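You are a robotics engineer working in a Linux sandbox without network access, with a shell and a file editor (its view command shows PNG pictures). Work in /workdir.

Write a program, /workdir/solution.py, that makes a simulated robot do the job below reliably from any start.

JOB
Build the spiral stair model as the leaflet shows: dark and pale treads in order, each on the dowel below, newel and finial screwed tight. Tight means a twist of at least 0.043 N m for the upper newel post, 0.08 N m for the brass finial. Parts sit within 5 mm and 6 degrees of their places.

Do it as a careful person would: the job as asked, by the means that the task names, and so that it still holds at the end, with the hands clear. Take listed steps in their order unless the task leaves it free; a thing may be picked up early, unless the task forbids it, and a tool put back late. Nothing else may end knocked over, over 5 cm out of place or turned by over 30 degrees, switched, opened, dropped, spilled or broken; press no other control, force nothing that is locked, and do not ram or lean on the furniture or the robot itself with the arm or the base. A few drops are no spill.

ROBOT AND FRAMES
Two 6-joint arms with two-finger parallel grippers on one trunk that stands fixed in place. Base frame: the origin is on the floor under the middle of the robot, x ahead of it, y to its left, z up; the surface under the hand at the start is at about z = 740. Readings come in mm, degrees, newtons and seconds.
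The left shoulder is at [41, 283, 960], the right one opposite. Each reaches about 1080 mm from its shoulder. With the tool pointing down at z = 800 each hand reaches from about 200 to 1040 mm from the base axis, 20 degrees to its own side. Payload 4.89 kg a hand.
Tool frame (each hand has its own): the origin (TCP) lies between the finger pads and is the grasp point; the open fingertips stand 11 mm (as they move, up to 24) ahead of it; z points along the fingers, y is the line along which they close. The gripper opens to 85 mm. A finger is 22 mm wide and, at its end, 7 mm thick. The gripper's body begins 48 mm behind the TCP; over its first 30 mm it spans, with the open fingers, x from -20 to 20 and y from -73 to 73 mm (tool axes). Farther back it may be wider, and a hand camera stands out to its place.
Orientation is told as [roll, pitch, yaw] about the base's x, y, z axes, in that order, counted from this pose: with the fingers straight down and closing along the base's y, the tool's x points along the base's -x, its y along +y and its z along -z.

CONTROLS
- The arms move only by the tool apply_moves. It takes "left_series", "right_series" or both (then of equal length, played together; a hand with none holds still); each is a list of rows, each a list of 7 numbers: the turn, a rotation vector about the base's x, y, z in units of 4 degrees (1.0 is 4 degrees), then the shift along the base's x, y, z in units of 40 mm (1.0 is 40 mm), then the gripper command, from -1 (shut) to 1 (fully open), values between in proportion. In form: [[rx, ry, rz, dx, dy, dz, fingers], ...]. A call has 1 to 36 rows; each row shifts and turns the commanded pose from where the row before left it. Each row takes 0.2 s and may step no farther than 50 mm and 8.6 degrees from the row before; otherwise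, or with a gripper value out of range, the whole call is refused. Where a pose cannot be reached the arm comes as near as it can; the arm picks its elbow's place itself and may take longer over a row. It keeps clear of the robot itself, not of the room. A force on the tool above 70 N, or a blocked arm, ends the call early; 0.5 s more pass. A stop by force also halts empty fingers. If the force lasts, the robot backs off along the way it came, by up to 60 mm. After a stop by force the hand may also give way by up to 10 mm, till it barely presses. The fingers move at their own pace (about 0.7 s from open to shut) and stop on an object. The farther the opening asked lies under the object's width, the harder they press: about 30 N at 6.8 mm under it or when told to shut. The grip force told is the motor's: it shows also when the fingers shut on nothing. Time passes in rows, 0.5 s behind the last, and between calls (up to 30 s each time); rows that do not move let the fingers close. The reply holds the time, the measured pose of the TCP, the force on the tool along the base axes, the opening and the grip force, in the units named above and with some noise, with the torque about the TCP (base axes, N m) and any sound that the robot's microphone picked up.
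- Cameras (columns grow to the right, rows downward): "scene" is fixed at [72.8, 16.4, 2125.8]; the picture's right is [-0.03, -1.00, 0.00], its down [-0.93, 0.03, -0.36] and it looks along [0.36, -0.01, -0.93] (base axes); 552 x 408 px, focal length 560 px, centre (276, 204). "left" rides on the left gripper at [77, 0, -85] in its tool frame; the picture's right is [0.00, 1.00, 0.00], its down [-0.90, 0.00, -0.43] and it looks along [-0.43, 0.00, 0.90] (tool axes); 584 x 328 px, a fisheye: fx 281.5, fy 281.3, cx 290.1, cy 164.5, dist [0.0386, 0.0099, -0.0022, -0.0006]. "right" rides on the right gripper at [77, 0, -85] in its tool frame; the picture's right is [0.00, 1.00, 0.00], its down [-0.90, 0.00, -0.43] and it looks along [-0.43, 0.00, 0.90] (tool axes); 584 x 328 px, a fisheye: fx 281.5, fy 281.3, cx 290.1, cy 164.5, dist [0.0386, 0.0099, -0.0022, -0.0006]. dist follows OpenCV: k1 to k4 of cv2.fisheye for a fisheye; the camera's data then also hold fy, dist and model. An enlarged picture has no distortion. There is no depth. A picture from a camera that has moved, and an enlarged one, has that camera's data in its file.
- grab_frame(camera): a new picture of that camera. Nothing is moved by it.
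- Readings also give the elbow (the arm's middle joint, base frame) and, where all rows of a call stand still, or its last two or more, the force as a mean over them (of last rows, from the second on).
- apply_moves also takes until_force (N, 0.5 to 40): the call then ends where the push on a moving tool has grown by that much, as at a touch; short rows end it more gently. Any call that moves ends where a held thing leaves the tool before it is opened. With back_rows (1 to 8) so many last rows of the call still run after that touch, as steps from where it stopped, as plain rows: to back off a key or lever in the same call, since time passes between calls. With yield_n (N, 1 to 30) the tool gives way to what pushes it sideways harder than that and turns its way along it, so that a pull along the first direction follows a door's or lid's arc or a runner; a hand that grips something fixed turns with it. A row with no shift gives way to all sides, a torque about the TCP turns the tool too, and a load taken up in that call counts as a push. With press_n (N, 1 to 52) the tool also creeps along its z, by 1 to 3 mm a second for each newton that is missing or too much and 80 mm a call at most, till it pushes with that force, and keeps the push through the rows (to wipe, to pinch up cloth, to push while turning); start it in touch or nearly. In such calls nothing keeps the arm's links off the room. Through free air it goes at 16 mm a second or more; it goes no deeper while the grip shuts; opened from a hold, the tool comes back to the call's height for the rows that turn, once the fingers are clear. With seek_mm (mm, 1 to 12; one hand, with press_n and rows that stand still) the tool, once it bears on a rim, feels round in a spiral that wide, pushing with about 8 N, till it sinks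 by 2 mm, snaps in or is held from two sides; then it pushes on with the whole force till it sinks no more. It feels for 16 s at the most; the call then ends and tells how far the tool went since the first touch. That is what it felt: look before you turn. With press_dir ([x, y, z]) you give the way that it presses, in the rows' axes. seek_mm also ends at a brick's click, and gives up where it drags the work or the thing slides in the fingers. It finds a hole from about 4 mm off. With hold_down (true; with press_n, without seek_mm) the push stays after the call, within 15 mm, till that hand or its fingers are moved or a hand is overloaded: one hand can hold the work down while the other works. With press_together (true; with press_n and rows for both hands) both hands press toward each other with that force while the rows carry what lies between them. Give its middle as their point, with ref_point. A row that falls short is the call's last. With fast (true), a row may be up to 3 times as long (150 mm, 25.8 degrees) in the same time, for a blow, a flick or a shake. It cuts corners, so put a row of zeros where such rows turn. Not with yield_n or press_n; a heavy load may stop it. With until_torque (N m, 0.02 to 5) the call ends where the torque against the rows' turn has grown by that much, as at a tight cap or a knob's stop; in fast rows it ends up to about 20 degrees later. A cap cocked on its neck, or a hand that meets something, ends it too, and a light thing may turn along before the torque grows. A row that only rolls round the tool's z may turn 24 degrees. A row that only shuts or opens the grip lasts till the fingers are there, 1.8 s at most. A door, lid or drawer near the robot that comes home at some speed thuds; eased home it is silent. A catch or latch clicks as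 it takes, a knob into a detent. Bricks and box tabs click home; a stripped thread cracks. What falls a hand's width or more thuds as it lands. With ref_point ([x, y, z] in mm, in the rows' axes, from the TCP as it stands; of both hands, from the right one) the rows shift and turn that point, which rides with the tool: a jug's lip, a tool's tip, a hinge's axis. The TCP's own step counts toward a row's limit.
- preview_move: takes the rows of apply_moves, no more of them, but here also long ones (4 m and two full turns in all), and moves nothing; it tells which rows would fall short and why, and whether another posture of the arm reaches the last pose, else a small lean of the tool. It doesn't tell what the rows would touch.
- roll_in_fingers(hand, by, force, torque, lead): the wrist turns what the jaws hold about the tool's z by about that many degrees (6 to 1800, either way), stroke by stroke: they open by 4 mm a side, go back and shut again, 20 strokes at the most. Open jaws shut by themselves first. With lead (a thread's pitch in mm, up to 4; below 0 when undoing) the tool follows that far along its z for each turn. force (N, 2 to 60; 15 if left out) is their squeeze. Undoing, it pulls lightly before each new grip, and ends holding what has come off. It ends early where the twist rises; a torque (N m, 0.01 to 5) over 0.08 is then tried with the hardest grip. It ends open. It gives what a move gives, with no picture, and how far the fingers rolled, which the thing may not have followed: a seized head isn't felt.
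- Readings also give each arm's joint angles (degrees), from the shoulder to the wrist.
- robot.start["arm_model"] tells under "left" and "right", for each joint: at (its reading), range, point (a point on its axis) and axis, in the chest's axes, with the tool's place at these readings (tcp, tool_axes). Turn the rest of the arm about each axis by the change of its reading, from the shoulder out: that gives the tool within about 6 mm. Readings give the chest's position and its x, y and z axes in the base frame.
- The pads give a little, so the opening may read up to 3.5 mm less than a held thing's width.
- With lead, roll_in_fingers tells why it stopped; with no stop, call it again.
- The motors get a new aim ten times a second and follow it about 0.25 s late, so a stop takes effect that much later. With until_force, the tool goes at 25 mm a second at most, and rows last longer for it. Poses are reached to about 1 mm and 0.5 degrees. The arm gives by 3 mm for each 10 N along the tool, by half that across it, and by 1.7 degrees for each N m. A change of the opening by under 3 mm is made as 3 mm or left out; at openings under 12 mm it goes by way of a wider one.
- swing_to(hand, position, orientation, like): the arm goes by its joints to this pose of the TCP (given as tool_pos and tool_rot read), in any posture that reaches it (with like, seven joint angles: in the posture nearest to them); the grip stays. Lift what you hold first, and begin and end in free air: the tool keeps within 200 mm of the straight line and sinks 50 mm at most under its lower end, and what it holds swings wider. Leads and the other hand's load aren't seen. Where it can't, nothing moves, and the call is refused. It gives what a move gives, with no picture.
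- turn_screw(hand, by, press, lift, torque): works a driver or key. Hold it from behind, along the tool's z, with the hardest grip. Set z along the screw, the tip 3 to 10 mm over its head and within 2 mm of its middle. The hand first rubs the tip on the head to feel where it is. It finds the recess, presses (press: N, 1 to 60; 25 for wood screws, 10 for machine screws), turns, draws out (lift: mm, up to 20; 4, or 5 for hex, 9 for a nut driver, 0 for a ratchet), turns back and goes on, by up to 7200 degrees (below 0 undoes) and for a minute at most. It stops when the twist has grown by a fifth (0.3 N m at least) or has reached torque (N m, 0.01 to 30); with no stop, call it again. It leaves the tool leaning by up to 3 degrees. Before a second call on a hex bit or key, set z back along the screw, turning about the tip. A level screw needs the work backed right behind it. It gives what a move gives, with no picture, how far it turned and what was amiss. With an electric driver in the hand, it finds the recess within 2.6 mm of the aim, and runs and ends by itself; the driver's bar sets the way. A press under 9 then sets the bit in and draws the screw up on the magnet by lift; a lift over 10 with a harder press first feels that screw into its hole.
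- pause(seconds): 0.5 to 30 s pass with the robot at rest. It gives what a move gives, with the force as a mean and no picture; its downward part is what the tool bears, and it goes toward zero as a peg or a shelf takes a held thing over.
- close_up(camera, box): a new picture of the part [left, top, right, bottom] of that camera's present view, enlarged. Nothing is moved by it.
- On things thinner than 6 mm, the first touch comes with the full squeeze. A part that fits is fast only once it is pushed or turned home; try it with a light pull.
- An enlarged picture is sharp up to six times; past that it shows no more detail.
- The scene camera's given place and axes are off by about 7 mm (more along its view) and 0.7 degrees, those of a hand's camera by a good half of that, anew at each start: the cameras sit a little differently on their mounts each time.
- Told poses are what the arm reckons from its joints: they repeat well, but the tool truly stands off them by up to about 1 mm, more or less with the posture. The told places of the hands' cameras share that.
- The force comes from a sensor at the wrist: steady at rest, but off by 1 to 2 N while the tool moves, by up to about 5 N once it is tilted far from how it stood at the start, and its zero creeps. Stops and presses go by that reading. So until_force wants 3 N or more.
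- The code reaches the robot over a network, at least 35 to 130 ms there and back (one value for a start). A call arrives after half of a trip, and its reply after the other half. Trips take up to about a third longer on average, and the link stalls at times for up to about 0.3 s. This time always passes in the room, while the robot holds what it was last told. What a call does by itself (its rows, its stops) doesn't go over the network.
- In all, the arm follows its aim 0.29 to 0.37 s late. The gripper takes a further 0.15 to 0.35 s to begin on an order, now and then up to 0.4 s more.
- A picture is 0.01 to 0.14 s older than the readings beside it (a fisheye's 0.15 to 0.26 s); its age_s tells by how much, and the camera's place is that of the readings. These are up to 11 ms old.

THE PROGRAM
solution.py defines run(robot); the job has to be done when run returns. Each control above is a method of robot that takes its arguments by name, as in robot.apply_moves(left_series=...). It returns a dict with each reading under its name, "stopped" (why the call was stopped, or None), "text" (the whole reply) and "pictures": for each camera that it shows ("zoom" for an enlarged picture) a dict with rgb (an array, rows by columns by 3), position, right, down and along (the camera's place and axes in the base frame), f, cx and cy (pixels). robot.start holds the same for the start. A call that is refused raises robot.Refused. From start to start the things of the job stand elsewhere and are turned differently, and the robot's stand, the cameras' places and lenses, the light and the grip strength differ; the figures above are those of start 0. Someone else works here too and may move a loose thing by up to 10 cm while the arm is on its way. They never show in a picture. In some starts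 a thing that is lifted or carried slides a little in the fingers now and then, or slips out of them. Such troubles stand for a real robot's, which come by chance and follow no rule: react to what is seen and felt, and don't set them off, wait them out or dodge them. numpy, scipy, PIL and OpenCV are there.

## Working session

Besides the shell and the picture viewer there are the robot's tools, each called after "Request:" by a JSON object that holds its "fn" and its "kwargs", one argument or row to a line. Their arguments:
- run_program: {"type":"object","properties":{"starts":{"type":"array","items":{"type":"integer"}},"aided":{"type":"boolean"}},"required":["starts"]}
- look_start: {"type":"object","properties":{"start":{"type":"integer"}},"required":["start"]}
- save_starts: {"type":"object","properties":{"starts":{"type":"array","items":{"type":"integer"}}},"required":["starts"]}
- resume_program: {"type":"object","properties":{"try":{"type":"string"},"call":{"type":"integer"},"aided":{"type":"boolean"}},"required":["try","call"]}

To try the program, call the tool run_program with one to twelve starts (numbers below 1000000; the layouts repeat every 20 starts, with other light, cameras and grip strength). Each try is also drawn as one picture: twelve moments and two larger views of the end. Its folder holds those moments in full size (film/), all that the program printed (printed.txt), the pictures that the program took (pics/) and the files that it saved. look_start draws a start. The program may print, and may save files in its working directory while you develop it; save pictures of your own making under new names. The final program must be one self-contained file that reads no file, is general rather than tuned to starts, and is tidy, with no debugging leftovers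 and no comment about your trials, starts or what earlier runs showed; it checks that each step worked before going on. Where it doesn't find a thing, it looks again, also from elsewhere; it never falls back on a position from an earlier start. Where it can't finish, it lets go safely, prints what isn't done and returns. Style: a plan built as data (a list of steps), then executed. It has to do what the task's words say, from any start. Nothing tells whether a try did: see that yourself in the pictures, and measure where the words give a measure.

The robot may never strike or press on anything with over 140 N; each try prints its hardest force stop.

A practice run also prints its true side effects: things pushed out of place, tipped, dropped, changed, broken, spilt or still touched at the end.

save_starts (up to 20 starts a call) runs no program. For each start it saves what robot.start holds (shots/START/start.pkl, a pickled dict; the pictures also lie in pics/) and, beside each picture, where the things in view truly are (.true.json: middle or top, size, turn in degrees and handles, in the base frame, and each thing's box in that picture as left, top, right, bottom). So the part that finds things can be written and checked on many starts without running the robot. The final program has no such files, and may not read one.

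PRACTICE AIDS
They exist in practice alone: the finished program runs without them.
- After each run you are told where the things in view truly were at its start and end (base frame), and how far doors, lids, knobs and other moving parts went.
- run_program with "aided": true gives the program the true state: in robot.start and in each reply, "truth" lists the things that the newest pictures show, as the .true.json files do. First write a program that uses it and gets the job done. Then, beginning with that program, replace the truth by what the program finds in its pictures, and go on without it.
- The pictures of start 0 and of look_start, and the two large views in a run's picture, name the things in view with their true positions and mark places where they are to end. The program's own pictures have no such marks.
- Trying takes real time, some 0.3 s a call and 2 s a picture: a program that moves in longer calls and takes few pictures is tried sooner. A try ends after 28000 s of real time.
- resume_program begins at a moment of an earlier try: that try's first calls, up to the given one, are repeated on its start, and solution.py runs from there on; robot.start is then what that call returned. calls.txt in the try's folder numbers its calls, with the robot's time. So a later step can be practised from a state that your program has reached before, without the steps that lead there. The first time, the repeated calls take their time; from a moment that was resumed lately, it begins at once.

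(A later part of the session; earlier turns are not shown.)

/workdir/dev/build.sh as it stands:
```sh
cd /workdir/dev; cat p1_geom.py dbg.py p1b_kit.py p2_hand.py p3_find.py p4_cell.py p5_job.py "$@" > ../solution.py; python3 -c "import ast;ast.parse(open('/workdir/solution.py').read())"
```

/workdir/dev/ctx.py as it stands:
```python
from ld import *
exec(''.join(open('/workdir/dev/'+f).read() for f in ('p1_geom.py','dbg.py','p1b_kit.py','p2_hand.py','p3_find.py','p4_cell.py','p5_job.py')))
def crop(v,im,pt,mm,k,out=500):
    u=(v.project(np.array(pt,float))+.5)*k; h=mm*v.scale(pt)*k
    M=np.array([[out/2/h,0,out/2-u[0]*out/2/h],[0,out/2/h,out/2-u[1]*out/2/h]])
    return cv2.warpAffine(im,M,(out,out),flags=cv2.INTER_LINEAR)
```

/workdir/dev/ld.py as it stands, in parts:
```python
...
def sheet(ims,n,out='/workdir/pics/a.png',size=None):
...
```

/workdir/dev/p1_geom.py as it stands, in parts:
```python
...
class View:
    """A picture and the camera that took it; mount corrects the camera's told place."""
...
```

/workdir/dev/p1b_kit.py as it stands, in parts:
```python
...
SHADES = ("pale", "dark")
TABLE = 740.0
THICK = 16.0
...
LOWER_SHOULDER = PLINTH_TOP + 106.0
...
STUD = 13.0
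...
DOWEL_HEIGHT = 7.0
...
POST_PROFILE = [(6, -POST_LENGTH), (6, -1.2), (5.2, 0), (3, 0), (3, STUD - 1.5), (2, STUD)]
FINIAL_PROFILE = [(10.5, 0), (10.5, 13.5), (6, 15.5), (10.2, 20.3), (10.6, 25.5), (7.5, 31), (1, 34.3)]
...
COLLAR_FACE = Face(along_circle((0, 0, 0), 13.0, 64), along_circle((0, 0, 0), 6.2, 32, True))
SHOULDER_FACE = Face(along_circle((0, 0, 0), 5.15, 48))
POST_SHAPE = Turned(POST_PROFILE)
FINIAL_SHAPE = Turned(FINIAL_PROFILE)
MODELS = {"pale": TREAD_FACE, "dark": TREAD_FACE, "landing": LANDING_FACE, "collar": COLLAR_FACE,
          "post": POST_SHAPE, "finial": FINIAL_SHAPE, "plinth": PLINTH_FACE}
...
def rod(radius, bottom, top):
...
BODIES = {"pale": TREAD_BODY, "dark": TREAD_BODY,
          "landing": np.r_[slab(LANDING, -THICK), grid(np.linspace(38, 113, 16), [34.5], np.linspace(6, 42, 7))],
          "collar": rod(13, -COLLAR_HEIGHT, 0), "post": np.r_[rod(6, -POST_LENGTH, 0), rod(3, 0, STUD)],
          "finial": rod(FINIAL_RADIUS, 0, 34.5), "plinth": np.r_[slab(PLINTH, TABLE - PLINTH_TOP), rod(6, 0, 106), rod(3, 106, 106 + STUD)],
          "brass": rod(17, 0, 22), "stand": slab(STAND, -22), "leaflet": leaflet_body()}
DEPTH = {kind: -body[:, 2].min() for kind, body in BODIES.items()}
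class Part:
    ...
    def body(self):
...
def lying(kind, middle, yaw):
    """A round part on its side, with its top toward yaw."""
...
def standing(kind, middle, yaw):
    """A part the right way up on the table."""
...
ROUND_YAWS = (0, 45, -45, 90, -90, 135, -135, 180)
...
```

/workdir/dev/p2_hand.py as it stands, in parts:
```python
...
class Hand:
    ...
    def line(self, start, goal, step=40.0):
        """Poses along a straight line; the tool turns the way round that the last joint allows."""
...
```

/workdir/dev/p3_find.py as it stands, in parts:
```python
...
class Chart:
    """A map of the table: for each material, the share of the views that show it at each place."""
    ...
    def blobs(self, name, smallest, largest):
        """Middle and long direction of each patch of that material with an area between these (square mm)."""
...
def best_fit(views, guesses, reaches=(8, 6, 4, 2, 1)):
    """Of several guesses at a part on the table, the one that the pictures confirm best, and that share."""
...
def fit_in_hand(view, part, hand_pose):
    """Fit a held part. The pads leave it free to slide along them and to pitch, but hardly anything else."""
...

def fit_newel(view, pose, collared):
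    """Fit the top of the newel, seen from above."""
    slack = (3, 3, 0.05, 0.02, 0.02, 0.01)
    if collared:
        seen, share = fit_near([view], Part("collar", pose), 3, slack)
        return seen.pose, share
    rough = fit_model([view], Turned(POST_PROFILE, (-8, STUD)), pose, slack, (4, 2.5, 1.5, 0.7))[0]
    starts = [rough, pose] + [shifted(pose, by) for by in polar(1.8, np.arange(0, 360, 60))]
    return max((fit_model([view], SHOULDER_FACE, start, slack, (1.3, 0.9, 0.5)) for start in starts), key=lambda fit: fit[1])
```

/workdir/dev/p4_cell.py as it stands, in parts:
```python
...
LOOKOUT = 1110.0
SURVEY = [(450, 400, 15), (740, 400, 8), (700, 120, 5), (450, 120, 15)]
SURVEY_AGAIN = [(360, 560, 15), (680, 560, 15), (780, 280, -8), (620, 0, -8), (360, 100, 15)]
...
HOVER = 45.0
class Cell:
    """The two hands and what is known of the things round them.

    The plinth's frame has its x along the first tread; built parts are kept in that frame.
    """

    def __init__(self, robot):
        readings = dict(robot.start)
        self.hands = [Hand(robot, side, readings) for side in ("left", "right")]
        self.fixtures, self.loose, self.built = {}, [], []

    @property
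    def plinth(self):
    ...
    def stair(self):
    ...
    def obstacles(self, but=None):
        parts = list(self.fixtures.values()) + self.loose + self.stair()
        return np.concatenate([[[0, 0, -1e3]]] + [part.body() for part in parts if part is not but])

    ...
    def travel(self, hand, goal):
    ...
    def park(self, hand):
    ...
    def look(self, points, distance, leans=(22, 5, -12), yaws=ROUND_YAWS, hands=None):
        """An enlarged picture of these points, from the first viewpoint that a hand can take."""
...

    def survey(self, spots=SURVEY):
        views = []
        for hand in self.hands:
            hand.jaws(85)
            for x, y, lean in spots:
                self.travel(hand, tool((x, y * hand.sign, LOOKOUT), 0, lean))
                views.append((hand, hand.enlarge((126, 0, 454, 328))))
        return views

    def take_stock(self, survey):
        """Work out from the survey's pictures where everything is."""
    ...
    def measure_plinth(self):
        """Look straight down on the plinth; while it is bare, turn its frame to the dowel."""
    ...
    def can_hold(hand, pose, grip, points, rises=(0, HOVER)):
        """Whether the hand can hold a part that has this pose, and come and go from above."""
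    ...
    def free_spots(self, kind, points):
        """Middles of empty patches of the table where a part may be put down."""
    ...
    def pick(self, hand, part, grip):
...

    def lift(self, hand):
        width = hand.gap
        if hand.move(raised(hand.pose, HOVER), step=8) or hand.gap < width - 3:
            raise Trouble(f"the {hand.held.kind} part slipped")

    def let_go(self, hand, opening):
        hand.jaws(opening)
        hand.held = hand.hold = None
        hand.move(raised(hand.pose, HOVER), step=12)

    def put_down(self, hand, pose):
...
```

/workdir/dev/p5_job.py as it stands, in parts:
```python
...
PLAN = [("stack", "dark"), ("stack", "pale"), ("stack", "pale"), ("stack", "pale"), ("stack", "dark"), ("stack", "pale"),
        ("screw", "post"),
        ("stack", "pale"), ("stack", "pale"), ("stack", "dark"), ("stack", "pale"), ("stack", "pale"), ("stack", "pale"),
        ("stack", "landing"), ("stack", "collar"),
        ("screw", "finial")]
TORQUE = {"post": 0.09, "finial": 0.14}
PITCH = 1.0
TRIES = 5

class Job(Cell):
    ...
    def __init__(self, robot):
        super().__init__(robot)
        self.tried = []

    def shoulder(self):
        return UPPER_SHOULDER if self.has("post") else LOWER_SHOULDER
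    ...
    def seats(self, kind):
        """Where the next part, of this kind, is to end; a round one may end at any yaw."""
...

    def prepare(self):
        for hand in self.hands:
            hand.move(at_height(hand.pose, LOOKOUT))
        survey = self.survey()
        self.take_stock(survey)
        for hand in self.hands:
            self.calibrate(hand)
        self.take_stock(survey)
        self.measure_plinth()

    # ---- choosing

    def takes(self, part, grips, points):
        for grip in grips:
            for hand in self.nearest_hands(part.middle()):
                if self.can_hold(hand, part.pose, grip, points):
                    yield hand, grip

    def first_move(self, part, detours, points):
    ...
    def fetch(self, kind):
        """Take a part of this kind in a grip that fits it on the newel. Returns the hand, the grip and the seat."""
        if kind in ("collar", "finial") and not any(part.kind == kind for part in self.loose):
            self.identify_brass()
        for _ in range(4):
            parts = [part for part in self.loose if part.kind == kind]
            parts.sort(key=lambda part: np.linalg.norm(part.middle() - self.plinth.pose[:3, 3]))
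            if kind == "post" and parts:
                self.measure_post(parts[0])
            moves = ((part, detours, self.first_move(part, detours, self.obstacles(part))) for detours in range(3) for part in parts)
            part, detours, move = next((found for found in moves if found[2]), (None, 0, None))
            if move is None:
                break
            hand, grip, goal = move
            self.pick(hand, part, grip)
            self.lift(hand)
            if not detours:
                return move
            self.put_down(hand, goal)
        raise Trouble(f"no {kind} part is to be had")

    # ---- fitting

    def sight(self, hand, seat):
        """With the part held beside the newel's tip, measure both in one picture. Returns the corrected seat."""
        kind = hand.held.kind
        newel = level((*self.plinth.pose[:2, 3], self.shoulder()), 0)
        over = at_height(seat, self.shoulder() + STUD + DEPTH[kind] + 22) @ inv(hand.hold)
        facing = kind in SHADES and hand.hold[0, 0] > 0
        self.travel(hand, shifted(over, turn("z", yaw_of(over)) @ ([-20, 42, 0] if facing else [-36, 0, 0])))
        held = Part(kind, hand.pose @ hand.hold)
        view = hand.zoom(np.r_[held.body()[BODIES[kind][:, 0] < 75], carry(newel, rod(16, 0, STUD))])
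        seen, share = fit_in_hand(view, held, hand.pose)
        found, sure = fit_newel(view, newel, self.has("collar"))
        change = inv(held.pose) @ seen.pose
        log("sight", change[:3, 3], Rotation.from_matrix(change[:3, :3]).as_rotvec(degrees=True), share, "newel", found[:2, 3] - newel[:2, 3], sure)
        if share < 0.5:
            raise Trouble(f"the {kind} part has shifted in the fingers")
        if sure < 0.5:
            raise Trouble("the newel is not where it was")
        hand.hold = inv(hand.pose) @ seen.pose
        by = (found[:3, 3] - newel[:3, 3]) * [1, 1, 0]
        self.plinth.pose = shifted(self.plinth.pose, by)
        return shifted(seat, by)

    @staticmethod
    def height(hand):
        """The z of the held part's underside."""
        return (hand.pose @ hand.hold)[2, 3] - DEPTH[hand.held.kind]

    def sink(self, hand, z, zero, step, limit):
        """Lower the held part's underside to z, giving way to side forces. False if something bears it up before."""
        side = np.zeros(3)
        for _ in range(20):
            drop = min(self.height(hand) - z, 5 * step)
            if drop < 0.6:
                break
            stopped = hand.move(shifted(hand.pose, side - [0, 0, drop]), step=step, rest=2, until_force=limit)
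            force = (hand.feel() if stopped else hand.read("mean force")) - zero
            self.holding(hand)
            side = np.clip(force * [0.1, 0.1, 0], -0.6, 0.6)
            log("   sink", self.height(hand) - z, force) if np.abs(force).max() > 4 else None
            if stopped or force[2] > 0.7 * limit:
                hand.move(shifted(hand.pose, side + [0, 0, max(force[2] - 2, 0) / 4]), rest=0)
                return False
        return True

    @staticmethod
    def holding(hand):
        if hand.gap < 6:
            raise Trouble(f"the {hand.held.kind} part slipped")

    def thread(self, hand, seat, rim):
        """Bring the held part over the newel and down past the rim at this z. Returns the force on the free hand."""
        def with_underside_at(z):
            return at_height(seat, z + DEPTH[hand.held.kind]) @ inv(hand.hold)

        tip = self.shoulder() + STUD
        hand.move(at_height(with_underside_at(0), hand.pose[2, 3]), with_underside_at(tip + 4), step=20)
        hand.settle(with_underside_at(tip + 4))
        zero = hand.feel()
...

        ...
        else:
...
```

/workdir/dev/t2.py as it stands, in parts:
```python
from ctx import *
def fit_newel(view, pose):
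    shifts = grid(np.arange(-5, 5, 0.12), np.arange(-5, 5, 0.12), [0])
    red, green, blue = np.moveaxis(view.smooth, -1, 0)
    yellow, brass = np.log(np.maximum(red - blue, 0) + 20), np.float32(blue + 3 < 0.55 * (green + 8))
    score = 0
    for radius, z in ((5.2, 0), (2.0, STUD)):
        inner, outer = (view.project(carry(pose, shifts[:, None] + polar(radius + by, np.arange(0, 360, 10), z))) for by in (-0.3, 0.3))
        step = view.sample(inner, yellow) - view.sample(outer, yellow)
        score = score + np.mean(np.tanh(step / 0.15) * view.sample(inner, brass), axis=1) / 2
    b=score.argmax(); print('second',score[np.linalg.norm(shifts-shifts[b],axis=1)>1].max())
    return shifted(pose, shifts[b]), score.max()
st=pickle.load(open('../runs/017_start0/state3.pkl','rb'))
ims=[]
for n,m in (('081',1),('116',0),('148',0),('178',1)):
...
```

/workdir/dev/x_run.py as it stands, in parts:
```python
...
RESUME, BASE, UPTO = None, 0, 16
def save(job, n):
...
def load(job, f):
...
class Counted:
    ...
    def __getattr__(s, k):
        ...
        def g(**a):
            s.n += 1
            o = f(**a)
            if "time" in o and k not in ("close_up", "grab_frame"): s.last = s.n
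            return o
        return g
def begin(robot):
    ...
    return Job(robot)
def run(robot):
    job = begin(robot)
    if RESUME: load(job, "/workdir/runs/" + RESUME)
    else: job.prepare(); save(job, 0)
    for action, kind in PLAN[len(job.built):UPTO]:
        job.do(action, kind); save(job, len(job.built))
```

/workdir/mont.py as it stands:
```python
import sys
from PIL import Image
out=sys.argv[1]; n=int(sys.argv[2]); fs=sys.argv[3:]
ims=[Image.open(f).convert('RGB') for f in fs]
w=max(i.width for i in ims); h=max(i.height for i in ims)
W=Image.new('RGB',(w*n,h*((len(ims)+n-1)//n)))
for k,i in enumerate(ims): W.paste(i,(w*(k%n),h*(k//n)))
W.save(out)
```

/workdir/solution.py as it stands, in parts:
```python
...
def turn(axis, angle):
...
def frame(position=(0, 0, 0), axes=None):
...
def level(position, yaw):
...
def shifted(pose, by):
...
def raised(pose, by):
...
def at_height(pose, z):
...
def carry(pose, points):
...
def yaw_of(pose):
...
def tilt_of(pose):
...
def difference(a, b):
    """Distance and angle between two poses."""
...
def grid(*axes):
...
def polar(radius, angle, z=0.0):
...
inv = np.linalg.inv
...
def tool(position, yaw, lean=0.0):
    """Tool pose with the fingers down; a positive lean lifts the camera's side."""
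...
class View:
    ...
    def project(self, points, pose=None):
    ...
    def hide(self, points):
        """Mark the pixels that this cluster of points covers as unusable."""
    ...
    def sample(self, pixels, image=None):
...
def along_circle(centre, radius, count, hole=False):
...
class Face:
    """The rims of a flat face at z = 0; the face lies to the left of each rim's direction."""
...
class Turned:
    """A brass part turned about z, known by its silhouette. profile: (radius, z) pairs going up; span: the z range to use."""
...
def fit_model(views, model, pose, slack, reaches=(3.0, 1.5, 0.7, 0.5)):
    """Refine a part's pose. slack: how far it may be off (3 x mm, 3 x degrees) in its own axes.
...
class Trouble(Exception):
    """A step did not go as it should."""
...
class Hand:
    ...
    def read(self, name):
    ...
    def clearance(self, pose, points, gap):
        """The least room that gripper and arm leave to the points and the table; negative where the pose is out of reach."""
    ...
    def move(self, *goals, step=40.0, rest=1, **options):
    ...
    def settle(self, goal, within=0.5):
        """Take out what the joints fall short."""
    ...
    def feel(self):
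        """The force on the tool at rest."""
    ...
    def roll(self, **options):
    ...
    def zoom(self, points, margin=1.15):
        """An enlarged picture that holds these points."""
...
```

```bash
cd /workdir/dev; cat > dbg.py <<'E'


def log(*a):
    def f(x):
        if isinstance(x, np.ndarray): return "[" + " ".join("%.1f" % v if abs(v) > 3 else "%.2f" % v for v in x.ravel()) + "]"
        if isinstance(x, (float, np.floating)): return "%.2f" % x
        return str(x)
    with open("log.txt", "a") as o: print(*map(f, a), file=o)
E
python3 - <<'E'
s=open('p3_find.py').read()
a=s.index('def fit_newel')
s=s[:a]+'''def fit_newel(view, pose):
    """Find the newel by the two bright discs on its top. Returns the shift from this pose, and how well they show."""
    shifts = grid(np.arange(-5, 5, 0.12), np.arange(-5, 5, 0.12), [0])
    red, green, blue = np.moveaxis(view.smooth, -1, 0)
    yellow, brass = np.log(np.maximum(red - blue, 0) + 20), np.clip((0.68 - (blue + 3) / (green + 8)) / 0.15, 0, 1)
    score = 0
    for radius, z in ((5.2, 0), (2.0, STUD)):
        rims = [carry(pose, polar(radius + by, np.arange(0, 360, 10), z)) for by in (-0.3, 0.3)]
        inner, outer = (view.project(shifts[:, None] + rim) for rim in rims)
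        step = view.sample(inner, yellow) - view.sample(outer, yellow)
        score = score + np.mean(np.tanh(step / 0.15) * view.sample(inner, brass), axis=1) / 2
    return shifts[score.argmax()], float(score.max())
'''
open('p3_find.py','w').write(s)
s=open('p1b_kit.py').read()
s=s.replace('SHOULDER_FACE = Face(along_circle((0, 0, 0), 5.15, 48))\n','')
open('p1b_kit.py','w').write(s)

s=open('p4_cell.py').read()
s=s.replace("self.fixtures, self.loose, self.built = {}, [], []","self.fixtures, self.loose, self.built, self.feared = {}, [], [], []")
s=s.replace("parts = list(self.fixtures.values()) + self.loose + self.stair()","parts = list(self.fixtures.values()) + self.loose + self.stair() + self.feared")
s=s.replace("built parts are kept in that frame.","built parts are kept in that frame.\n    feared holds places where a lost part may be.")
a=s.index("    def lift(self, hand):"); b=s.index("    def let_go")
s=s[:a]+s[b:]
open('p4_cell.py','w').write(s)

s=open('p5_job.py').read()
s=s.replace('''    def prepare(self):
        for hand in self.hands:
            hand.move(at_height(hand.pose, LOOKOUT))
        survey = self.survey()
''','''    def prepare(self, spots):
        for hand in self.hands:
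            hand.move(at_height(hand.pose, LOOKOUT))
        survey = self.survey(spots)
''')
s=s.replace('''                if self.can_hold(hand, part.pose, grip, points):
                    yield hand, grip
''','''                failed = any(hand is other and max(difference(part.pose @ grip.pose, pose)) < 4 for other, pose in self.tried[-2:])
                if not failed and self.can_hold(hand, part.pose, grip, points):
                    yield hand, grip
''')
s=s.replace('''            self.pick(hand, part, grip)
            self.lift(hand)
            if not detours:
                return move
            self.put_down(hand, goal)
        raise Trouble(f"no {kind} part is to be had")
''','''            self.tried.append((hand, part.pose @ grip.pose))
            self.pick(hand, part, grip)
            if not detours:
                return move
            self.lift(hand)
            self.put_down(hand, goal)
        self.tried = []
        raise Trouble(f"no {kind} part is to be had")
''')
a=s.index("    # ---- fitting")
s=s[:a]+'''    # ---- fitting

    @staticmethod
    def height(hand):
        """The z of the held part's underside."""
        return (hand.pose @ hand.hold)[2, 3] - DEPTH[hand.held.kind]

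    @staticmethod
    def holding(hand):
        if hand.gap < 6:
            raise Trouble(f"the {hand.held.kind} part slipped out")

    def over_newel(self, hand):
        return np.linalg.norm((hand.pose @ hand.hold - self.plinth.pose)[:2, 3]) < 10

    def lift(self, hand):
        """Lift the held part off the table, or off the newel."""
        if self.over_newel(hand):
            stopped = hand.move(raised(hand.pose, max(self.shoulder() + STUD + 15 - self.height(hand), 1)), step=4, until_force=12)
        else:
            stopped = hand.move(raised(hand.pose, HOVER), step=8)
        self.holding(hand)
        if stopped:
            raise Trouble(f"the {hand.held.kind} part could not be lifted")

    def sight(self, hand, grip, seat):
        """With the part held beside the newel's tip, measure both from the same place. Returns the corrected seat."""
        kind = hand.held.kind
        newel = level((*self.plinth.pose[:2, 3], self.shoulder()), 0)
        over = at_height(seat, self.shoulder() + STUD + DEPTH[kind] + 22) @ inv(hand.hold)
        facing = kind in SHADES and hand.hold[0, 0] > 0
        self.travel(hand, shifted(over, turn("z", yaw_of(over)) @ ([-20, 42, 0] if facing else [-36, 0, 0])))
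        held = Part(kind, hand.pose @ hand.hold)
        seen, share = fit_in_hand(hand.zoom(held.body()[BODIES[kind][:, 0] < 75], 1.3), held, hand.pose)
        by, sure = fit_newel(hand.zoom(carry(newel, rod(12, 0, STUD))), newel)
        change = inv(held.pose) @ seen.pose
        log("sight", change[:3, 3], Rotation.from_matrix(change[:3, :3]).as_rotvec(degrees=True), share, "newel", by[:2], sure)
        if share > 0.5:
            hand.hold = inv(hand.pose) @ seen.pose
        if share <= 0.5 or max(difference(inv(hand.hold), grip.pose)) > 7:
            raise Trouble(f"the {kind} part has shifted in the fingers")
        if sure < 0.35:
            raise Trouble("the newel is not where it was")
        self.plinth.pose = shifted(self.plinth.pose, by)
        return shifted(seat, by)

    def sink(self, hand, z, zero, step, limit):
        """Lower the held part's underside to z, giving way to side forces. False if something bears it up before."""
        side = np.zeros(3)
        for _ in range(20):
            drop = min(self.height(hand) - z, 5 * step)
            if drop < 0.6:
                break
            stopped = hand.move(shifted(hand.pose, side - [0, 0, drop]), step=step, rest=2, until_force=limit)
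            force = (hand.feel() if stopped else hand.read("mean force")) - zero
            self.holding(hand)
            side = np.clip(force * [0.1, 0.1, 0], -0.6, 0.6)
            log("   sink", self.height(hand) - z, force) if np.abs(force).max() > 4 else None
            if force[2] > 0.7 * limit or (stopped and force[2] > 1.5):
                hand.move(shifted(hand.pose, side + [0, 0, max(force[2] - 2, 0) / 4]), rest=0)
                return False
        return self.height(hand) < z + 2

    def thread(self, hand, seat, rim):
        """Bring the held part over the newel and down past the rim at this z. Returns the force on the free hand."""
        def with_underside_at(z):
            return at_height(seat, z + DEPTH[kind]) @ inv(hand.hold)

        kind, tip = hand.held.kind, self.shoulder() + STUD
        self.feared = self.places_on_newel(kind)
        hand.move(at_height(with_underside_at(0), hand.pose[2, 3]), with_underside_at(tip + 4), step=20)
        hand.settle(with_underside_at(tip + 4))
        zero = hand.feel()
        for shift in [np.zeros(3)] + list(polar(1.5, np.arange(0, 360, 60))):
            self.holding(hand)
            start = shifted(with_underside_at(rim + 3), shift)
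            if not hand.move(at_height(start, hand.pose[2, 3]), start, step=2.5, until_force=6):
                hand.settle(start)
                if self.sink(hand, rim - 4, zero, 1.5, 7):
                    return zero
            log("missed", self.height(hand) - rim)
            hand.move(raised(hand.pose, 4), step=4)
        raise Trouble(f"the {kind} part does not go on the newel")

    def release(self, hand, grip, seat):
        """Let go of a part on the newel, and see that it sits in its place."""
        kind = hand.held.kind
        self.let_go(hand, grip.opening)
        part = Part(kind, seat)
        seen, share = fit_on_newel(hand.zoom(part.body()[BODIES[kind][:, 2] > -50], 1.3), [part], self.shoulder())
        at = inv(seat) @ seen.pose
        log("placed", at[:3, 3], yaw_of(at), tilt_of(at), share)
        if share < 0.5 or max(difference(seen.pose, seat)) > 3.5:
            raise Trouble(f"the {kind} part does not sit in its place")
        self.count_in(part)

    def count_in(self, part):
        self.built.append(Part(part.kind, inv(self.plinth.pose) @ part.pose))
        self.tried, self.feared = [], []

    def stack(self, kind):
        hand, grip, seat = self.fetch(kind)
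        self.lift(hand)
        seat = self.sight(hand, grip, seat)
        zero = self.thread(hand, seat, self.shoulder())
        bottom, axis = seat[2, 3] - DEPTH[kind], frame(seat[:3, 3])
        log("on", (inv(seat) @ hand.pose @ hand.hold)[:2, 3])
        for twist in (2, -4, 6, -8, 10, -12, 6):
            if self.sink(hand, bottom + DOWEL_HEIGHT + 2, zero, 4, 14):
                self.sink(hand, bottom - 3, zero, 1.5, 7)
            log("seat", self.height(hand) - bottom)
            if self.height(hand) < bottom + 3:
                return self.release(hand, grip, seat)
            hand.move(raised(hand.pose, 4), axis @ level((0, 0, 4), twist) @ inv(axis) @ hand.pose, step=4)
        raise Trouble(f"the {kind} part does not go down to its seat")

    def screw(self, kind):
        hand, grip, seat = self.fetch(kind)
        if not self.over_newel(hand):
            self.lift(hand)
            seat = self.sight(hand, grip, seat)
            zero = self.thread(hand, seat, self.shoulder() + STUD - 0.5)
            self.sink(hand, seat[2, 3] - DEPTH[kind], zero, 1.0, 4)
        log("caught", (inv(seat) @ hand.pose @ hand.hold)[:3, 3])
        self.feared = self.places_on_newel(kind)
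        for _ in range(10):
            stopped = hand.roll(by=360, lead=PITCH, torque=TORQUE[kind])
            if "twist" in (stopped or "") and hand.readings["fingers rolled"] < 60:
                log("tight", self.height(hand) - seat[2, 3] + DEPTH[kind])
                return self.release(hand, grip, seat)
            hand.move(tool((*seat[:2, 3], hand.pose[2, 3]), yaw_of(hand.pose) + 180), step=2)
        raise Trouble(f"the {kind} part does not come tight")

    # ---- second tries

    def places_on_newel(self, kind):
        seat = self.seats(kind)[0]
        return [Part(kind, at_height(seat, z)) for z in np.arange(seat[2, 3], self.shoulder() + STUD + DEPTH[kind] + 3, 5)]

    def unload(self, hand):
        """Put what the hand holds back where it was taken from; failing that, let go of it."""
        hand.feel()
        if hand.held and hand.gap > 6 and hand.opening == 0:
            try:
                if self.over_newel(hand):
                    self.lift(hand)
                self.put_down(hand, self.resting_place(hand))
                self.feared = []
            except Trouble as trouble:
                print(trouble)
        if hand.held:
            self.let_go(hand, hand.gap + 11)
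        if np.linalg.norm((hand.pose - self.plinth.pose)[:2, 3]) < 60:
            hand.move(raised(hand.pose, max(self.shoulder() + 55 - hand.pose[2, 3], 0)), step=12)

    def resting_place(self, hand):
        part, points = hand.held, self.obstacles()
        if np.linalg.norm((part.pose - self.plinth.pose)[:2, 3]) > 60:
            return part.pose
        for xy in self.free_spots(part.kind, points):
            for yaw in ROUND_YAWS:
                pose = standing(part.kind, xy, yaw).pose
                if all(hand.clearance(raised(pose, rise) @ inv(hand.hold), points, hand.gap + 11) > 2.5 for rise in (0, HOVER)):
                    return pose
        raise Trouble(f"there is no room to put the {part.kind} part down")

    def search_newel(self, kind):
        """See whether a part was left on the newel; it is either in its place or to be taken again."""
        places = self.feared = self.places_on_newel(kind)
        view = self.look(np.r_[places[0].body(), places[-1].body()], 260, (-5, 8, 22))
        yaws = (0, 7, -7) if DEPTH[kind] == THICK else (0,)
        seen, share = fit_on_newel(view, [Part(kind, part.pose @ level((0, 0, 0), yaw)) for part in places for yaw in yaws], self.shoulder())
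        log("on newel?", (inv(places[0].pose) @ seen.pose)[:3, 3], difference(seen.pose, places[0].pose)[1], share)
        self.feared = []
        if share > 0.55 and seen.pose[2, 3] > places[0].pose[2, 3] - 5:
            if kind not in TORQUE and max(difference(seen.pose, places[0].pose)) < 3:
                self.count_in(places[0])
            else:
                self.loose = [part for part in self.loose if part.kind != kind or kind in SHADES] + [seen]

    def recover(self, kind, spots):
        for hand in self.hands:
            self.unload(hand)
        self.take_stock(self.survey(spots))
        self.measure_plinth()
        if self.feared:
            self.search_newel(kind)

    def do(self, action, kind):
        """Carry out one step; after each trouble, look at everything again and try anew."""
        done = len(self.built)
        for attempt in range(TRIES):
            try:
                spots = SURVEY + SURVEY_AGAIN * (attempt > 1)
                if not self.ready:
                    self.prepare(spots)
                elif attempt:
                    self.recover(kind, spots)
                if len(self.built) == done:
                    getattr(self, action)(kind)
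                return True
            except Trouble as trouble:
                log("!! TROUBLE", trouble, "t", self.hands[0].readings["time"])
                print(f"{trouble}; looking again")
        return False

    def finish(self):
        for hand in self.hands:
            try:
                self.unload(hand)
                self.park(hand)
            except Trouble as trouble:
                print(trouble)
'''
s=s.replace("        self.tried = []\n\n    def shoulder","        self.tried, self.ready = [], False\n\n    def shoulder")
s=s.replace("        self.measure_plinth()\n\n    # ---- choosing","        self.measure_plinth()\n        self.ready = True\n\n    # ---- choosing")
s=s.replace("TRIES = 5","TRIES = 6")
s=s.replace('''            if kind == "post" and parts:''','''            if kind == "post" and parts and parts[0].pose[2, 3] < LOWER_SHOULDER:''')
open('p5_job.py','w').write(s)

s=open('p3_find.py').read()
s+='''

def fit_on_newel(view, guesses, shoulder):
    """Of several guesses at a part on the newel, the one that the picture confirms best, and that share."""
    kind, fits = guesses[0].kind, []
    flat = isinstance(MODELS[kind], Face)
    for guess in guesses:
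        view.hidden, free = view.hidden.copy(), view.hidden
        if flat and guess.pose[2, 3] < shoulder + STUD:
            view.hide(carry(at_height(guess.pose, shoulder), np.r_[rod(6.5, min(guess.pose[2, 3] - shoulder, 0), 0), rod(3.5, 0, STUD)]))
        model = Turned(POST_PROFILE, (-50, STUD)) if kind == "post" else MODELS[kind]
        fits.append(fit_model([view], model, guess.pose, (0.7, 0.7, 3, 0.3, 0.3, 4 if DEPTH[kind] == THICK else 0.01)))
        view.hidden = free
    pose, share = max(fits, key=lambda fit: fit[1])
    return Part(kind, pose), share
'''
open('p3_find.py','w').write(s)

s=open('x_run.py').read()
a=s.index("def run(robot):")
s=s[:a]+'''def run(robot):
    job = begin(robot)
    if RESUME: load(job, "/workdir/runs/" + RESUME); job.ready = True
    for action, kind in PLAN[len(job.built):UPTO]:
        if not job.do(action, kind):
            print("gave up at", len(job.built)); break
        save(job, len(job.built))
    job.finish()
'''
s=s.replace('''            o = f(**a)
''','''            o = f(**a)
            if k == "close_up": log("      pic", s.n + BASE)
''').replace('''            if k == "close_up": log("      pic", s.n + BASE)
''','')
open('x_run.py','w').write(s)
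s=open('p4_cell.py').read()
s=s.replace("def survey(self, spots=SURVEY):","def survey(self, spots):")
open('p4_cell.py','w').write(s)
E
sed -i 's/^log=lambda.*//' t_plan.py; echo 'log=lambda *a:print(*a)' >> ctx.py; sh build.sh x_run.py; python3 -m pyflakes ../solution.py; python3 t_plan.py 0
```

```text
0 r32 l32 l32 r32 l32 l32 r0 r48 r32 r30m r30m r15 l32 l0 r0 0
python3.13: No module named pyflakes
```

```bash
cd /workdir/dev; cat > x_fin.py <<'E'
def run(robot):
    job = begin(robot)
    job.prepare(SURVEY); save(job, 0)
    for kind in ("finial", "collar", "landing"):
        try:
            hand, grip, seat = job.fetch(kind)
            job.lift(hand)
            held = Part(kind, hand.pose @ hand.hold)
            seen, share = fit_in_hand(hand.zoom(held.body()[BODIES[kind][:, 0] < 75], 1.3), held, hand.pose)
            change = inv(held.pose) @ seen.pose
            log("in hand", change[:3, 3], Rotation.from_matrix(change[:3, :3]).as_rotvec(degrees=True), share)
            job.unload(hand)
        except Trouble as t:
            log("!!", t)
            for h in job.hands: job.unload(h)
E
sh build.sh x_run.py x_fin.py
```

```text
(no output)
```

Request:
{"fn": "run_program", "kwargs": {
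  "starts": [1,2,7]
}}

```text
start 1: the program ran to its end; ended at 161 s after 74 calls; force stops 0; side effects: none; picture: runs/018_start1/film.png
truly, at the start (base frame, mm): stair model plinth middle [609.0, -2.0, 810.0], turned -97.0 degrees; dark stair tread middle [624.0, 308.0, 751.0], turned -180.0 degrees; pale stair tread middle [404.0, -113.0, 751.0], turned -84.0 degrees; pale stair tread middle [711.0, -343.0, 751.0], turned -88.0 degrees; pale stair tread middle [758.0, 278.0, 751.0], turned -87.0 degrees; dark stair tread middle [582.0, -237.0, 751.0], turned 67.0 degrees; pale stair tread middle [520.0, 182.0, 751.0], turned 156.0 degrees; pale stair tread middle [798.0, -45.0, 751.0], turned -17.0 degrees; pale stair tread middle [645.0, 180.0, 751.0], turned 113.0 degrees; dark stair tread middle [389.0, -295.0, 751.0], turned -93.0 degrees; pale stair tread middle [673.0, -185.0, 751.0], turned -77.0 degrees; pale stair tread middle [364.0, 400.0, 751.0], turned -118.0 degrees; pale stair tread middle [865.0, -157.0, 751.0], turned -41.0 degrees; stair landing middle [776.0, 81.0, 769.0], turned -82.0 degrees; brass collar middle [788.0, -392.0, 746.0], turned -38.0 degrees; upper newel post middle [770.0, -150.0, 807.0], turned -90.0 degrees
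truly, at the end (base frame, mm): stair model plinth middle [609.0, -2.0, 810.0], turned -97.0 degrees; dark stair tread middle [624.0, 308.0, 751.0], turned -180.0 degrees; pale stair tread middle [404.0, -113.0, 751.0], turned -84.0 degrees; pale stair tread middle [711.0, -343.0, 751.0], turned -88.0 degrees; pale stair tread middle [758.0, 278.0, 751.0], turned -87.0 degrees; dark stair tread middle [582.0, -237.0, 751.0], turned 67.0 degrees; pale stair tread middle [520.0, 182.0, 751.0], turned 156.0 degrees; pale stair tread middle [798.0, -45.0, 751.0], turned -17.0 degrees; pale stair tread middle [645.0, 180.0, 751.0], turned 113.0 degrees; dark stair tread middle [389.0, -295.0, 751.0], turned -93.0 degrees; pale stair tread middle [673.0, -185.0, 751.0], turned -77.0 degrees; pale stair tread middle [364.0, 400.0, 751.0], turned -118.0 degrees; pale stair tread middle [865.0, -157.0, 751.0], turned -41.0 degrees; stair landing middle [776.0, 81.0, 769.0], turned -82.0 degrees; brass collar middle [788.0, -392.0, 746.0], turned -38.0 degrees; upper newel post middle [770.0, -150.0, 807.0], turned -90.0 degrees

start 2: the program ran to its end; ended at 175 s after 74 calls; force stops 0; side effects: none; picture: runs/018_start2/film.png
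truly, at the start (base frame, mm): stair model plinth middle [559.0, 102.0, 810.0], turned -85.0 degrees; dark stair tread middle [578.0, 459.0, 751.0], turned 171.0 degrees; pale stair tread middle [414.0, 294.0, 751.0], turned -152.0 degrees; pale stair tread middle [615.0, -83.0, 751.0], turned -90.0 degrees; pale stair tread middle [717.0, 478.0, 751.0], turned 6.0 degrees; dark stair tread middle [456.0, -314.0, 751.0], turned 106.0 degrees; pale stair tread middle [550.0, 266.0, 751.0], turned 161.0 degrees; pale stair tread middle [771.0, -306.0, 751.0], turned -59.0 degrees; pale stair tread middle [898.0, 65.0, 751.0], turned -122.0 degrees; dark stair tread middle [444.0, -69.0, 751.0], turned 3.0 degrees; pale stair tread middle [866.0, -182.0, 751.0], turned -80.0 degrees; pale stair tread middle [434.0, 426.0, 751.0], turned -87.0 degrees; pale stair tread middle [663.0, -273.0, 751.0], turned -77.0 degrees; stair landing middle [746.0, 193.0, 769.0], turned 68.0 degrees; brass collar middle [693.0, -39.0, 746.0], turned -155.0 degrees; upper newel post middle [770.0, -50.0, 807.0], turned -90.0 degrees
truly, at the end (base frame, mm): stair model plinth middle [559.0, 102.0, 810.0], turned -85.0 degrees; dark stair tread middle [578.0, 459.0, 751.0], turned 171.0 degrees; pale stair tread middle [414.0, 294.0, 751.0], turned -152.0 degrees; pale stair tread middle [615.0, -83.0, 751.0], turned -90.0 degrees; pale stair tread middle [717.0, 478.0, 751.0], turned 6.0 degrees; dark stair tread middle [456.0, -314.0, 751.0], turned 106.0 degrees; pale stair tread middle [550.0, 266.0, 751.0], turned 161.0 degrees; pale stair tread middle [771.0, -306.0, 751.0], turned -59.0 degrees; pale stair tread middle [898.0, 65.0, 751.0], turned -122.0 degrees; dark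 stair tread middle [444.0, -69.0, 751.0], turned 3.0 degrees; pale stair tread middle [866.0, -182.0, 751.0], turned -80.0 degrees; pale stair tread middle [434.0, 426.0, 751.0], turned -87.0 degrees; pale stair tread middle [663.0, -273.0, 751.0], turned -77.0 degrees; stair landing middle [746.0, 193.0, 769.0], turned 68.0 degrees; brass collar middle [693.0, -37.0, 746.0], turned -156.0 degrees; upper newel post middle [770.0, -50.0, 807.0], turned -90.0 degrees

start 7: the program ran to its end; ended at 199 s after 81 calls; force stops 0; side effects: none; picture: runs/018_start7/film.png
truly, at the start (base frame, mm): stair model plinth middle [750.0, -108.0, 810.0], turned 6.0 degrees; dark stair tread middle [692.0, 258.0, 751.0], turned 74.0 degrees; pale stair tread middle [558.0, 47.0, 751.0], turned 174.0 degrees; pale stair tread middle [493.0, -398.0, 751.0], turned -80.0 degrees; pale stair tread middle [784.0, 89.0, 751.0], turned 92.0 degrees; dark stair tread middle [574.0, -347.0, 751.0], turned -85.0 degrees; pale stair tread middle [820.0, 297.0, 751.0], turned -32.0 degrees; pale stair tread middle [1011.0, -449.0, 751.0], turned 149.0 degrees; pale stair tread middle [684.0, 72.0, 751.0], turned -68.0 degrees; dark stair tread middle [580.0, -168.0, 751.0], turned -51.0 degrees; pale stair tread middle [818.0, -386.0, 751.0], turned -97.0 degrees; pale stair tread middle [490.0, 171.0, 751.0], turned -102.0 degrees; pale stair tread middle [726.0, -319.0, 751.0], turned 96.0 degrees; stair landing middle [866.0, 98.0, 769.0], turned 94.0 degrees; brass collar middle [604.0, -557.0, 746.0], turned -171.0 degrees; upper newel post middle [870.0, -250.0, 807.0], turned -90.0 degrees
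truly, at the end (base frame, mm): stair model plinth middle [750.0, -108.0, 810.0], turned 6.0 degrees; dark stair tread middle [692.0, 258.0, 751.0], turned 74.0 degrees; pale stair tread middle [558.0, 47.0, 751.0], turned 174.0 degrees; pale stair tread middle [493.0, -398.0, 751.0], turned -80.0 degrees; pale stair tread middle [784.0, 89.0, 751.0], turned 92.0 degrees; dark stair tread middle [574.0, -347.0, 751.0], turned -85.0 degrees; pale stair tread middle [820.0, 297.0, 751.0], turned -32.0 degrees; pale stair tread middle [1011.0, -449.0, 751.0], turned 149.0 degrees; pale stair tread middle [684.0, 72.0, 751.0], turned -68.0 degrees; dark stair tread middle [580.0, -168.0, 751.0], turned -51.0 degrees; pale stair tread middle [818.0, -386.0, 751.0], turned -97.0 degrees; pale stair tread middle [490.0, 171.0, 751.0], turned -102.0 degrees; pale stair tread middle [726.0, -319.0, 751.0], turned 96.0 degrees; stair landing middle [866.0, 98.0, 769.0], turned 94.0 degrees; brass collar middle [604.0, -556.0, 746.0], turned -170.0 degrees; upper newel post middle [870.0, -250.0, 807.0], turned -90.0 degrees
```

```bash
cd /workdir; for d in runs/018*; do echo $d; cat $d/log.txt; ls $d/pics | grep zoom.png | tail -n +22 | tr '\n' ' '; done
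```

```text
runs/018_start1
stock pa da pa pa pa pa pa da pa pa pa da la br br po
mount left [-4.5 2.83 2.35 0.11 -0.42 0.20] 6 0.09
mount right [-1.69 -1.99 3.6 0.24 -0.32 -0.11] 6 0.11
stock pa pa pa pa pa da da pa pa pa pa da la br br br po
plinth [607.7 -1.60 762.6] 82.99 0.67
dowel 172.99 [0.27 0.48 0.28 0.29]
== state 0 t 115.50 call 49
brass finial [638.8 -377.7 750.7] [0.44 0.90 0.00] 0.39
brass collar [787.3 -392.3 752.4] [-0.00 -0.00 1.00] 1.00
!! no finial part is to be had
inspect collar [-0.26 0.06 0.31] 0.03 1.00
grip right (0, 0, 0) 25.60
in hand [-0.09 0.19 0.17] [-0.00 -0.02 -0.00] 0.99
!! no landing part is to be had
067_zoom.png 070_zoom.png 072_zoom.png 078_zoom.png 084_zoom.png runs/018_start2
flat pale [1235.4 502.1] 0.42
stock pa pa pa pa pa da pa da pa pa pa da la br br po
mount left [1.42 -2.12 3.2 0.07 -0.19 -0.29] 6 0.09
mount right [-2.76 0.71 3.8 -0.11 -0.44 -0.49] 6 0.11
stock pa pa pa pa pa pa da pa pa pa da da la br br po
plinth [559.2 104.1 762.5] 5.11 0.64
dowel -174.89 [0.27 0.27 0.41 0.27]
== state 0 t 121.30 call 50
brass finial [654.8 -144.8 750.8] [0.92 0.40 0.00] 0.37
brass collar [691.1 -36.8 752.0] [-0.00 0.00 1.00] 1.00
!! no finial part is to be had
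inspect collar [-0.42 0.36 0.00] 0.22 1.00
grip right (0, -6, 0) 26.00
in hand [0.67 1.77 -0.63] [0.12 -0.10 0.04] 0.94
!! no landing part is to be had
070_zoom.png 073_zoom.png 079_zoom.png 085_zoom.png runs/018_start7
stock pa pa pa pa pa pa pa pa da da pa da la br br br po
mount left [2.89 -1.80 -4.7 -0.66 0.26 -0.57] 6 0.12
mount right [0.74 4.5 7.8 -0.08 0.18 -0.08] 6 0.13
stock pa pa pa pa pa pa pa pa da da pa da la br br br br po
plinth [751.6 -108.9 762.5] 5.61 0.80
dowel -84.39 [0.28 0.28 0.26 0.49]
== state 0 t 115.40 call 49
brass collar [605.7 -557.5 752.0] [0.00 -0.00 1.00] 1.00
brass finial [832.7 115.0 750.6] [-0.03 1.00 -0.00] 0.13
brass finial [913.3 -153.5 750.6] [-0.81 -0.59 -0.00] 0.43
!! no finial part is to be had
inspect collar [-0.17 0.04 0.28] 0.03 1.00
grip right (0, 0, 0) 25.70
in hand [0.07 0.82 -0.27] [-0.03 -0.04 -0.00] 1.00
stopped right ): the force on the tool changed by as much as was asked; the commanded  [605.3 -556.1 766.4] [-0.20 0.50 1.40]
!! no landing part is to be had
068_zoom.png 072_zoom.png 076_zoom.png 080_zoom.png 086_zoom.png 094_zoom.png 
```

```bash
cd /workdir; python3 mont.py pics/a.png 3 runs/018_start1/pics/{067,070,084}_zoom.png runs/018_start2/pics/070_zoom.png runs/018_start7/pics/{072,080}_zoom.png
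```

```text
(no output)
```

View /workdir/pics/a.png

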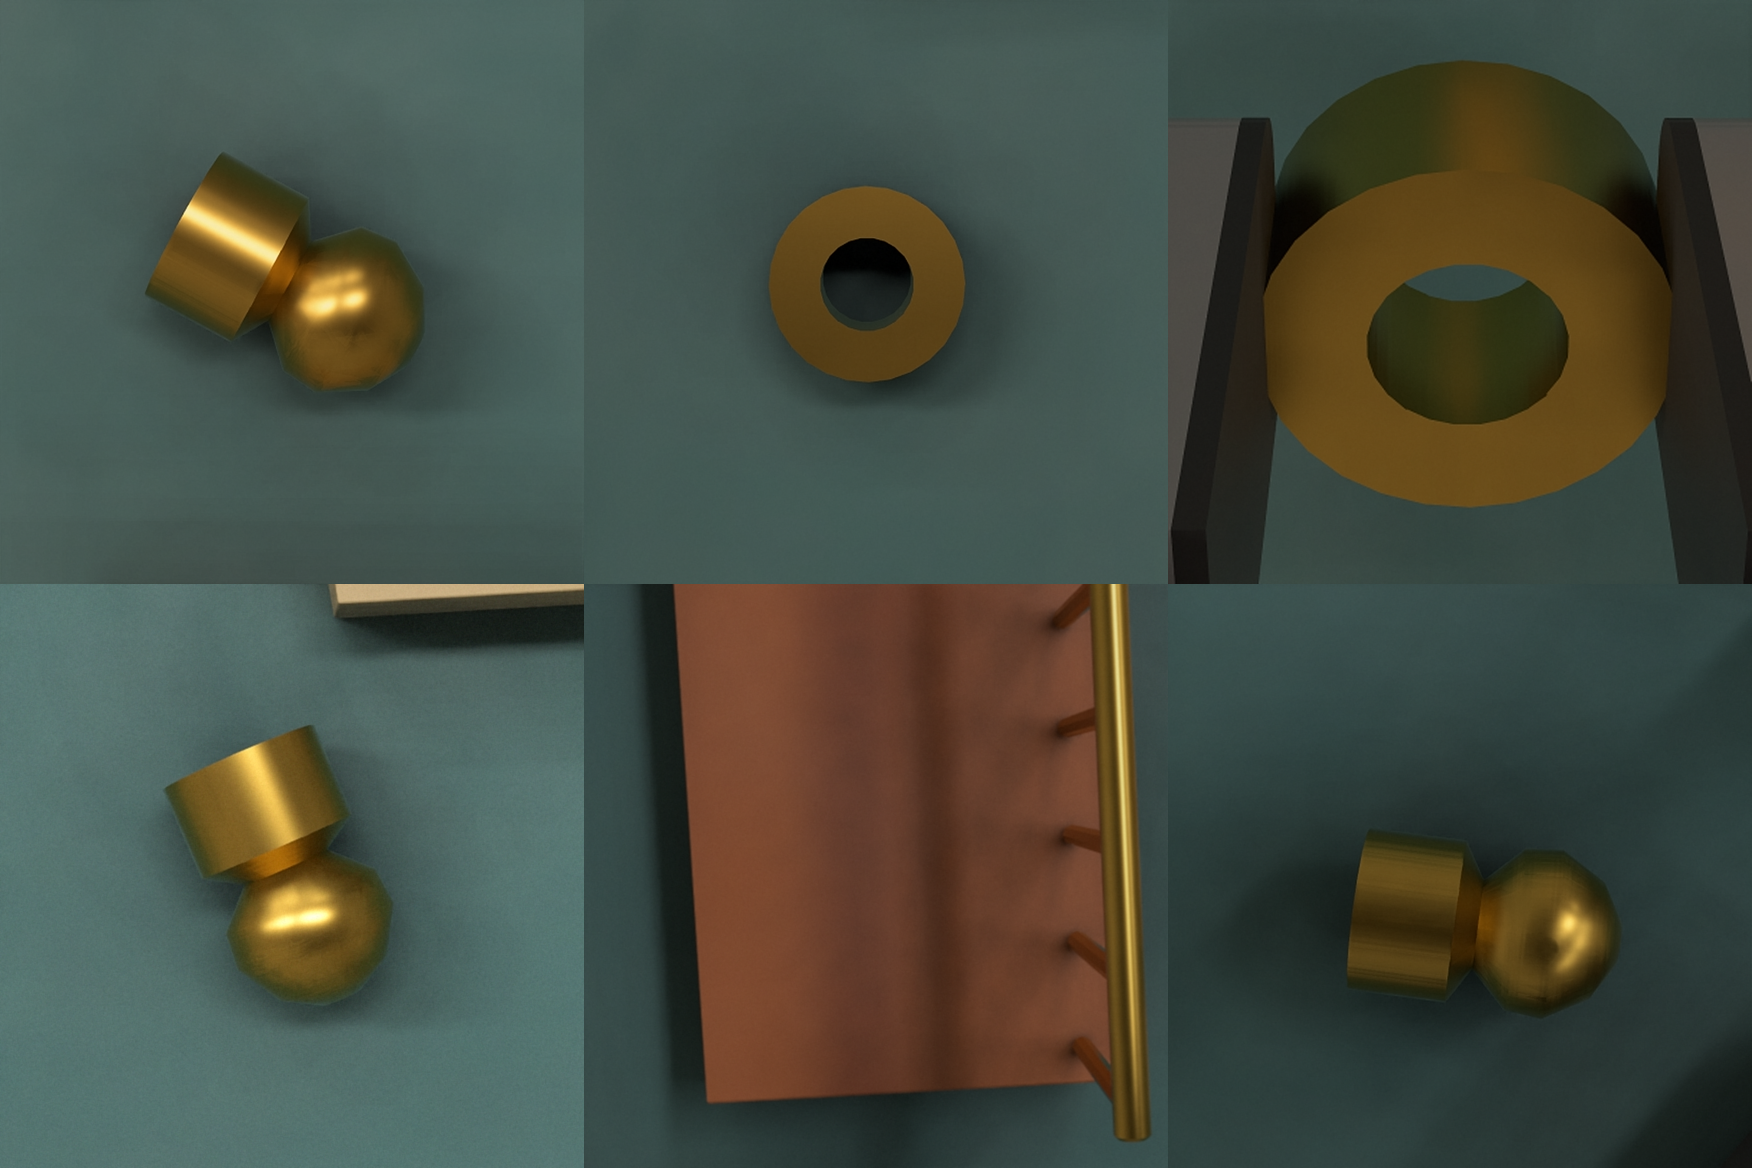

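```bash
cd /workdir/dev; cat > t2.py <<'E'
from ctx import *
ims=[]
for s,n,xy,yaw in ((1,'067',(638.8,-377.7),64),(2,'070',(654.8,-144.8),23.5),(7,'080',(913.3,-153.5),-144)):
    st=pickle.load(open(f'../runs/018_start{s}/state0.pkl','rb'))
    v=View(load(f'../runs/018_start{s}/pics/{n}_zoom'),st['mounts'][1])
    (c,yw),=Chart([v],TABLE+11).blobs('brass',250,1500)
    part,sh=best_fit([v],[lying('finial',c,yw),lying('finial',c,yw+180)],(4,2,1,.6)); print(c,yw,sh,part.pose[:3,3],part.pose[:3,2])
    k=14
    zz,rr=np.meshgrid(np.arange(-3,40,1/k),np.arange(-14,14,1/k))
    P=carry(part.pose,np.stack([0*zz,rr,zz],-1))
    im=np.uint8(np.clip(v.sample(v.project(P),v.rgb)*1.5,0,255)).copy()
    for z in range(0,40,5): cv2.line(im,((z+3)*k,0),((z+3)*k,999),(255,255,255),1)
    for r in range(-10,11,5): cv2.line(im,(0,(r+14)*k),(999,(r+14)*k),(255,255,255),1)
    for r,z in FINIAL_PROFILE:
        for sg in (1,-1): cv2.circle(im,(int((z+3)*k),int((14+sg*r)*k)),3,(255,0,255),-1)
    ims.append(im)
sheet(ims,3)
E
python3 t2.py
```

```text
[ 645.74390244 -364.35365854] 61.578604910275146 0.3939393939393939 [ 638.84460553 -377.7205988   750.70327847] [4.41895699e-01 8.97066436e-01 2.54735603e-05]
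[ 669.1    -138.4125] -157.15720935114737 0.36923076923076925 [ 654.82093884 -144.80863835  750.79165624] [9.15910110e-01 4.01383425e-01 1.29315615e-04]
[ 901.57575758 -162.73939394] -143.69147546868072 0.4318181818181818 [ 913.31342178 -153.53912739  750.59542573] [-8.09386810e-01 -5.87275904e-01 -6.60352800e-05]
```

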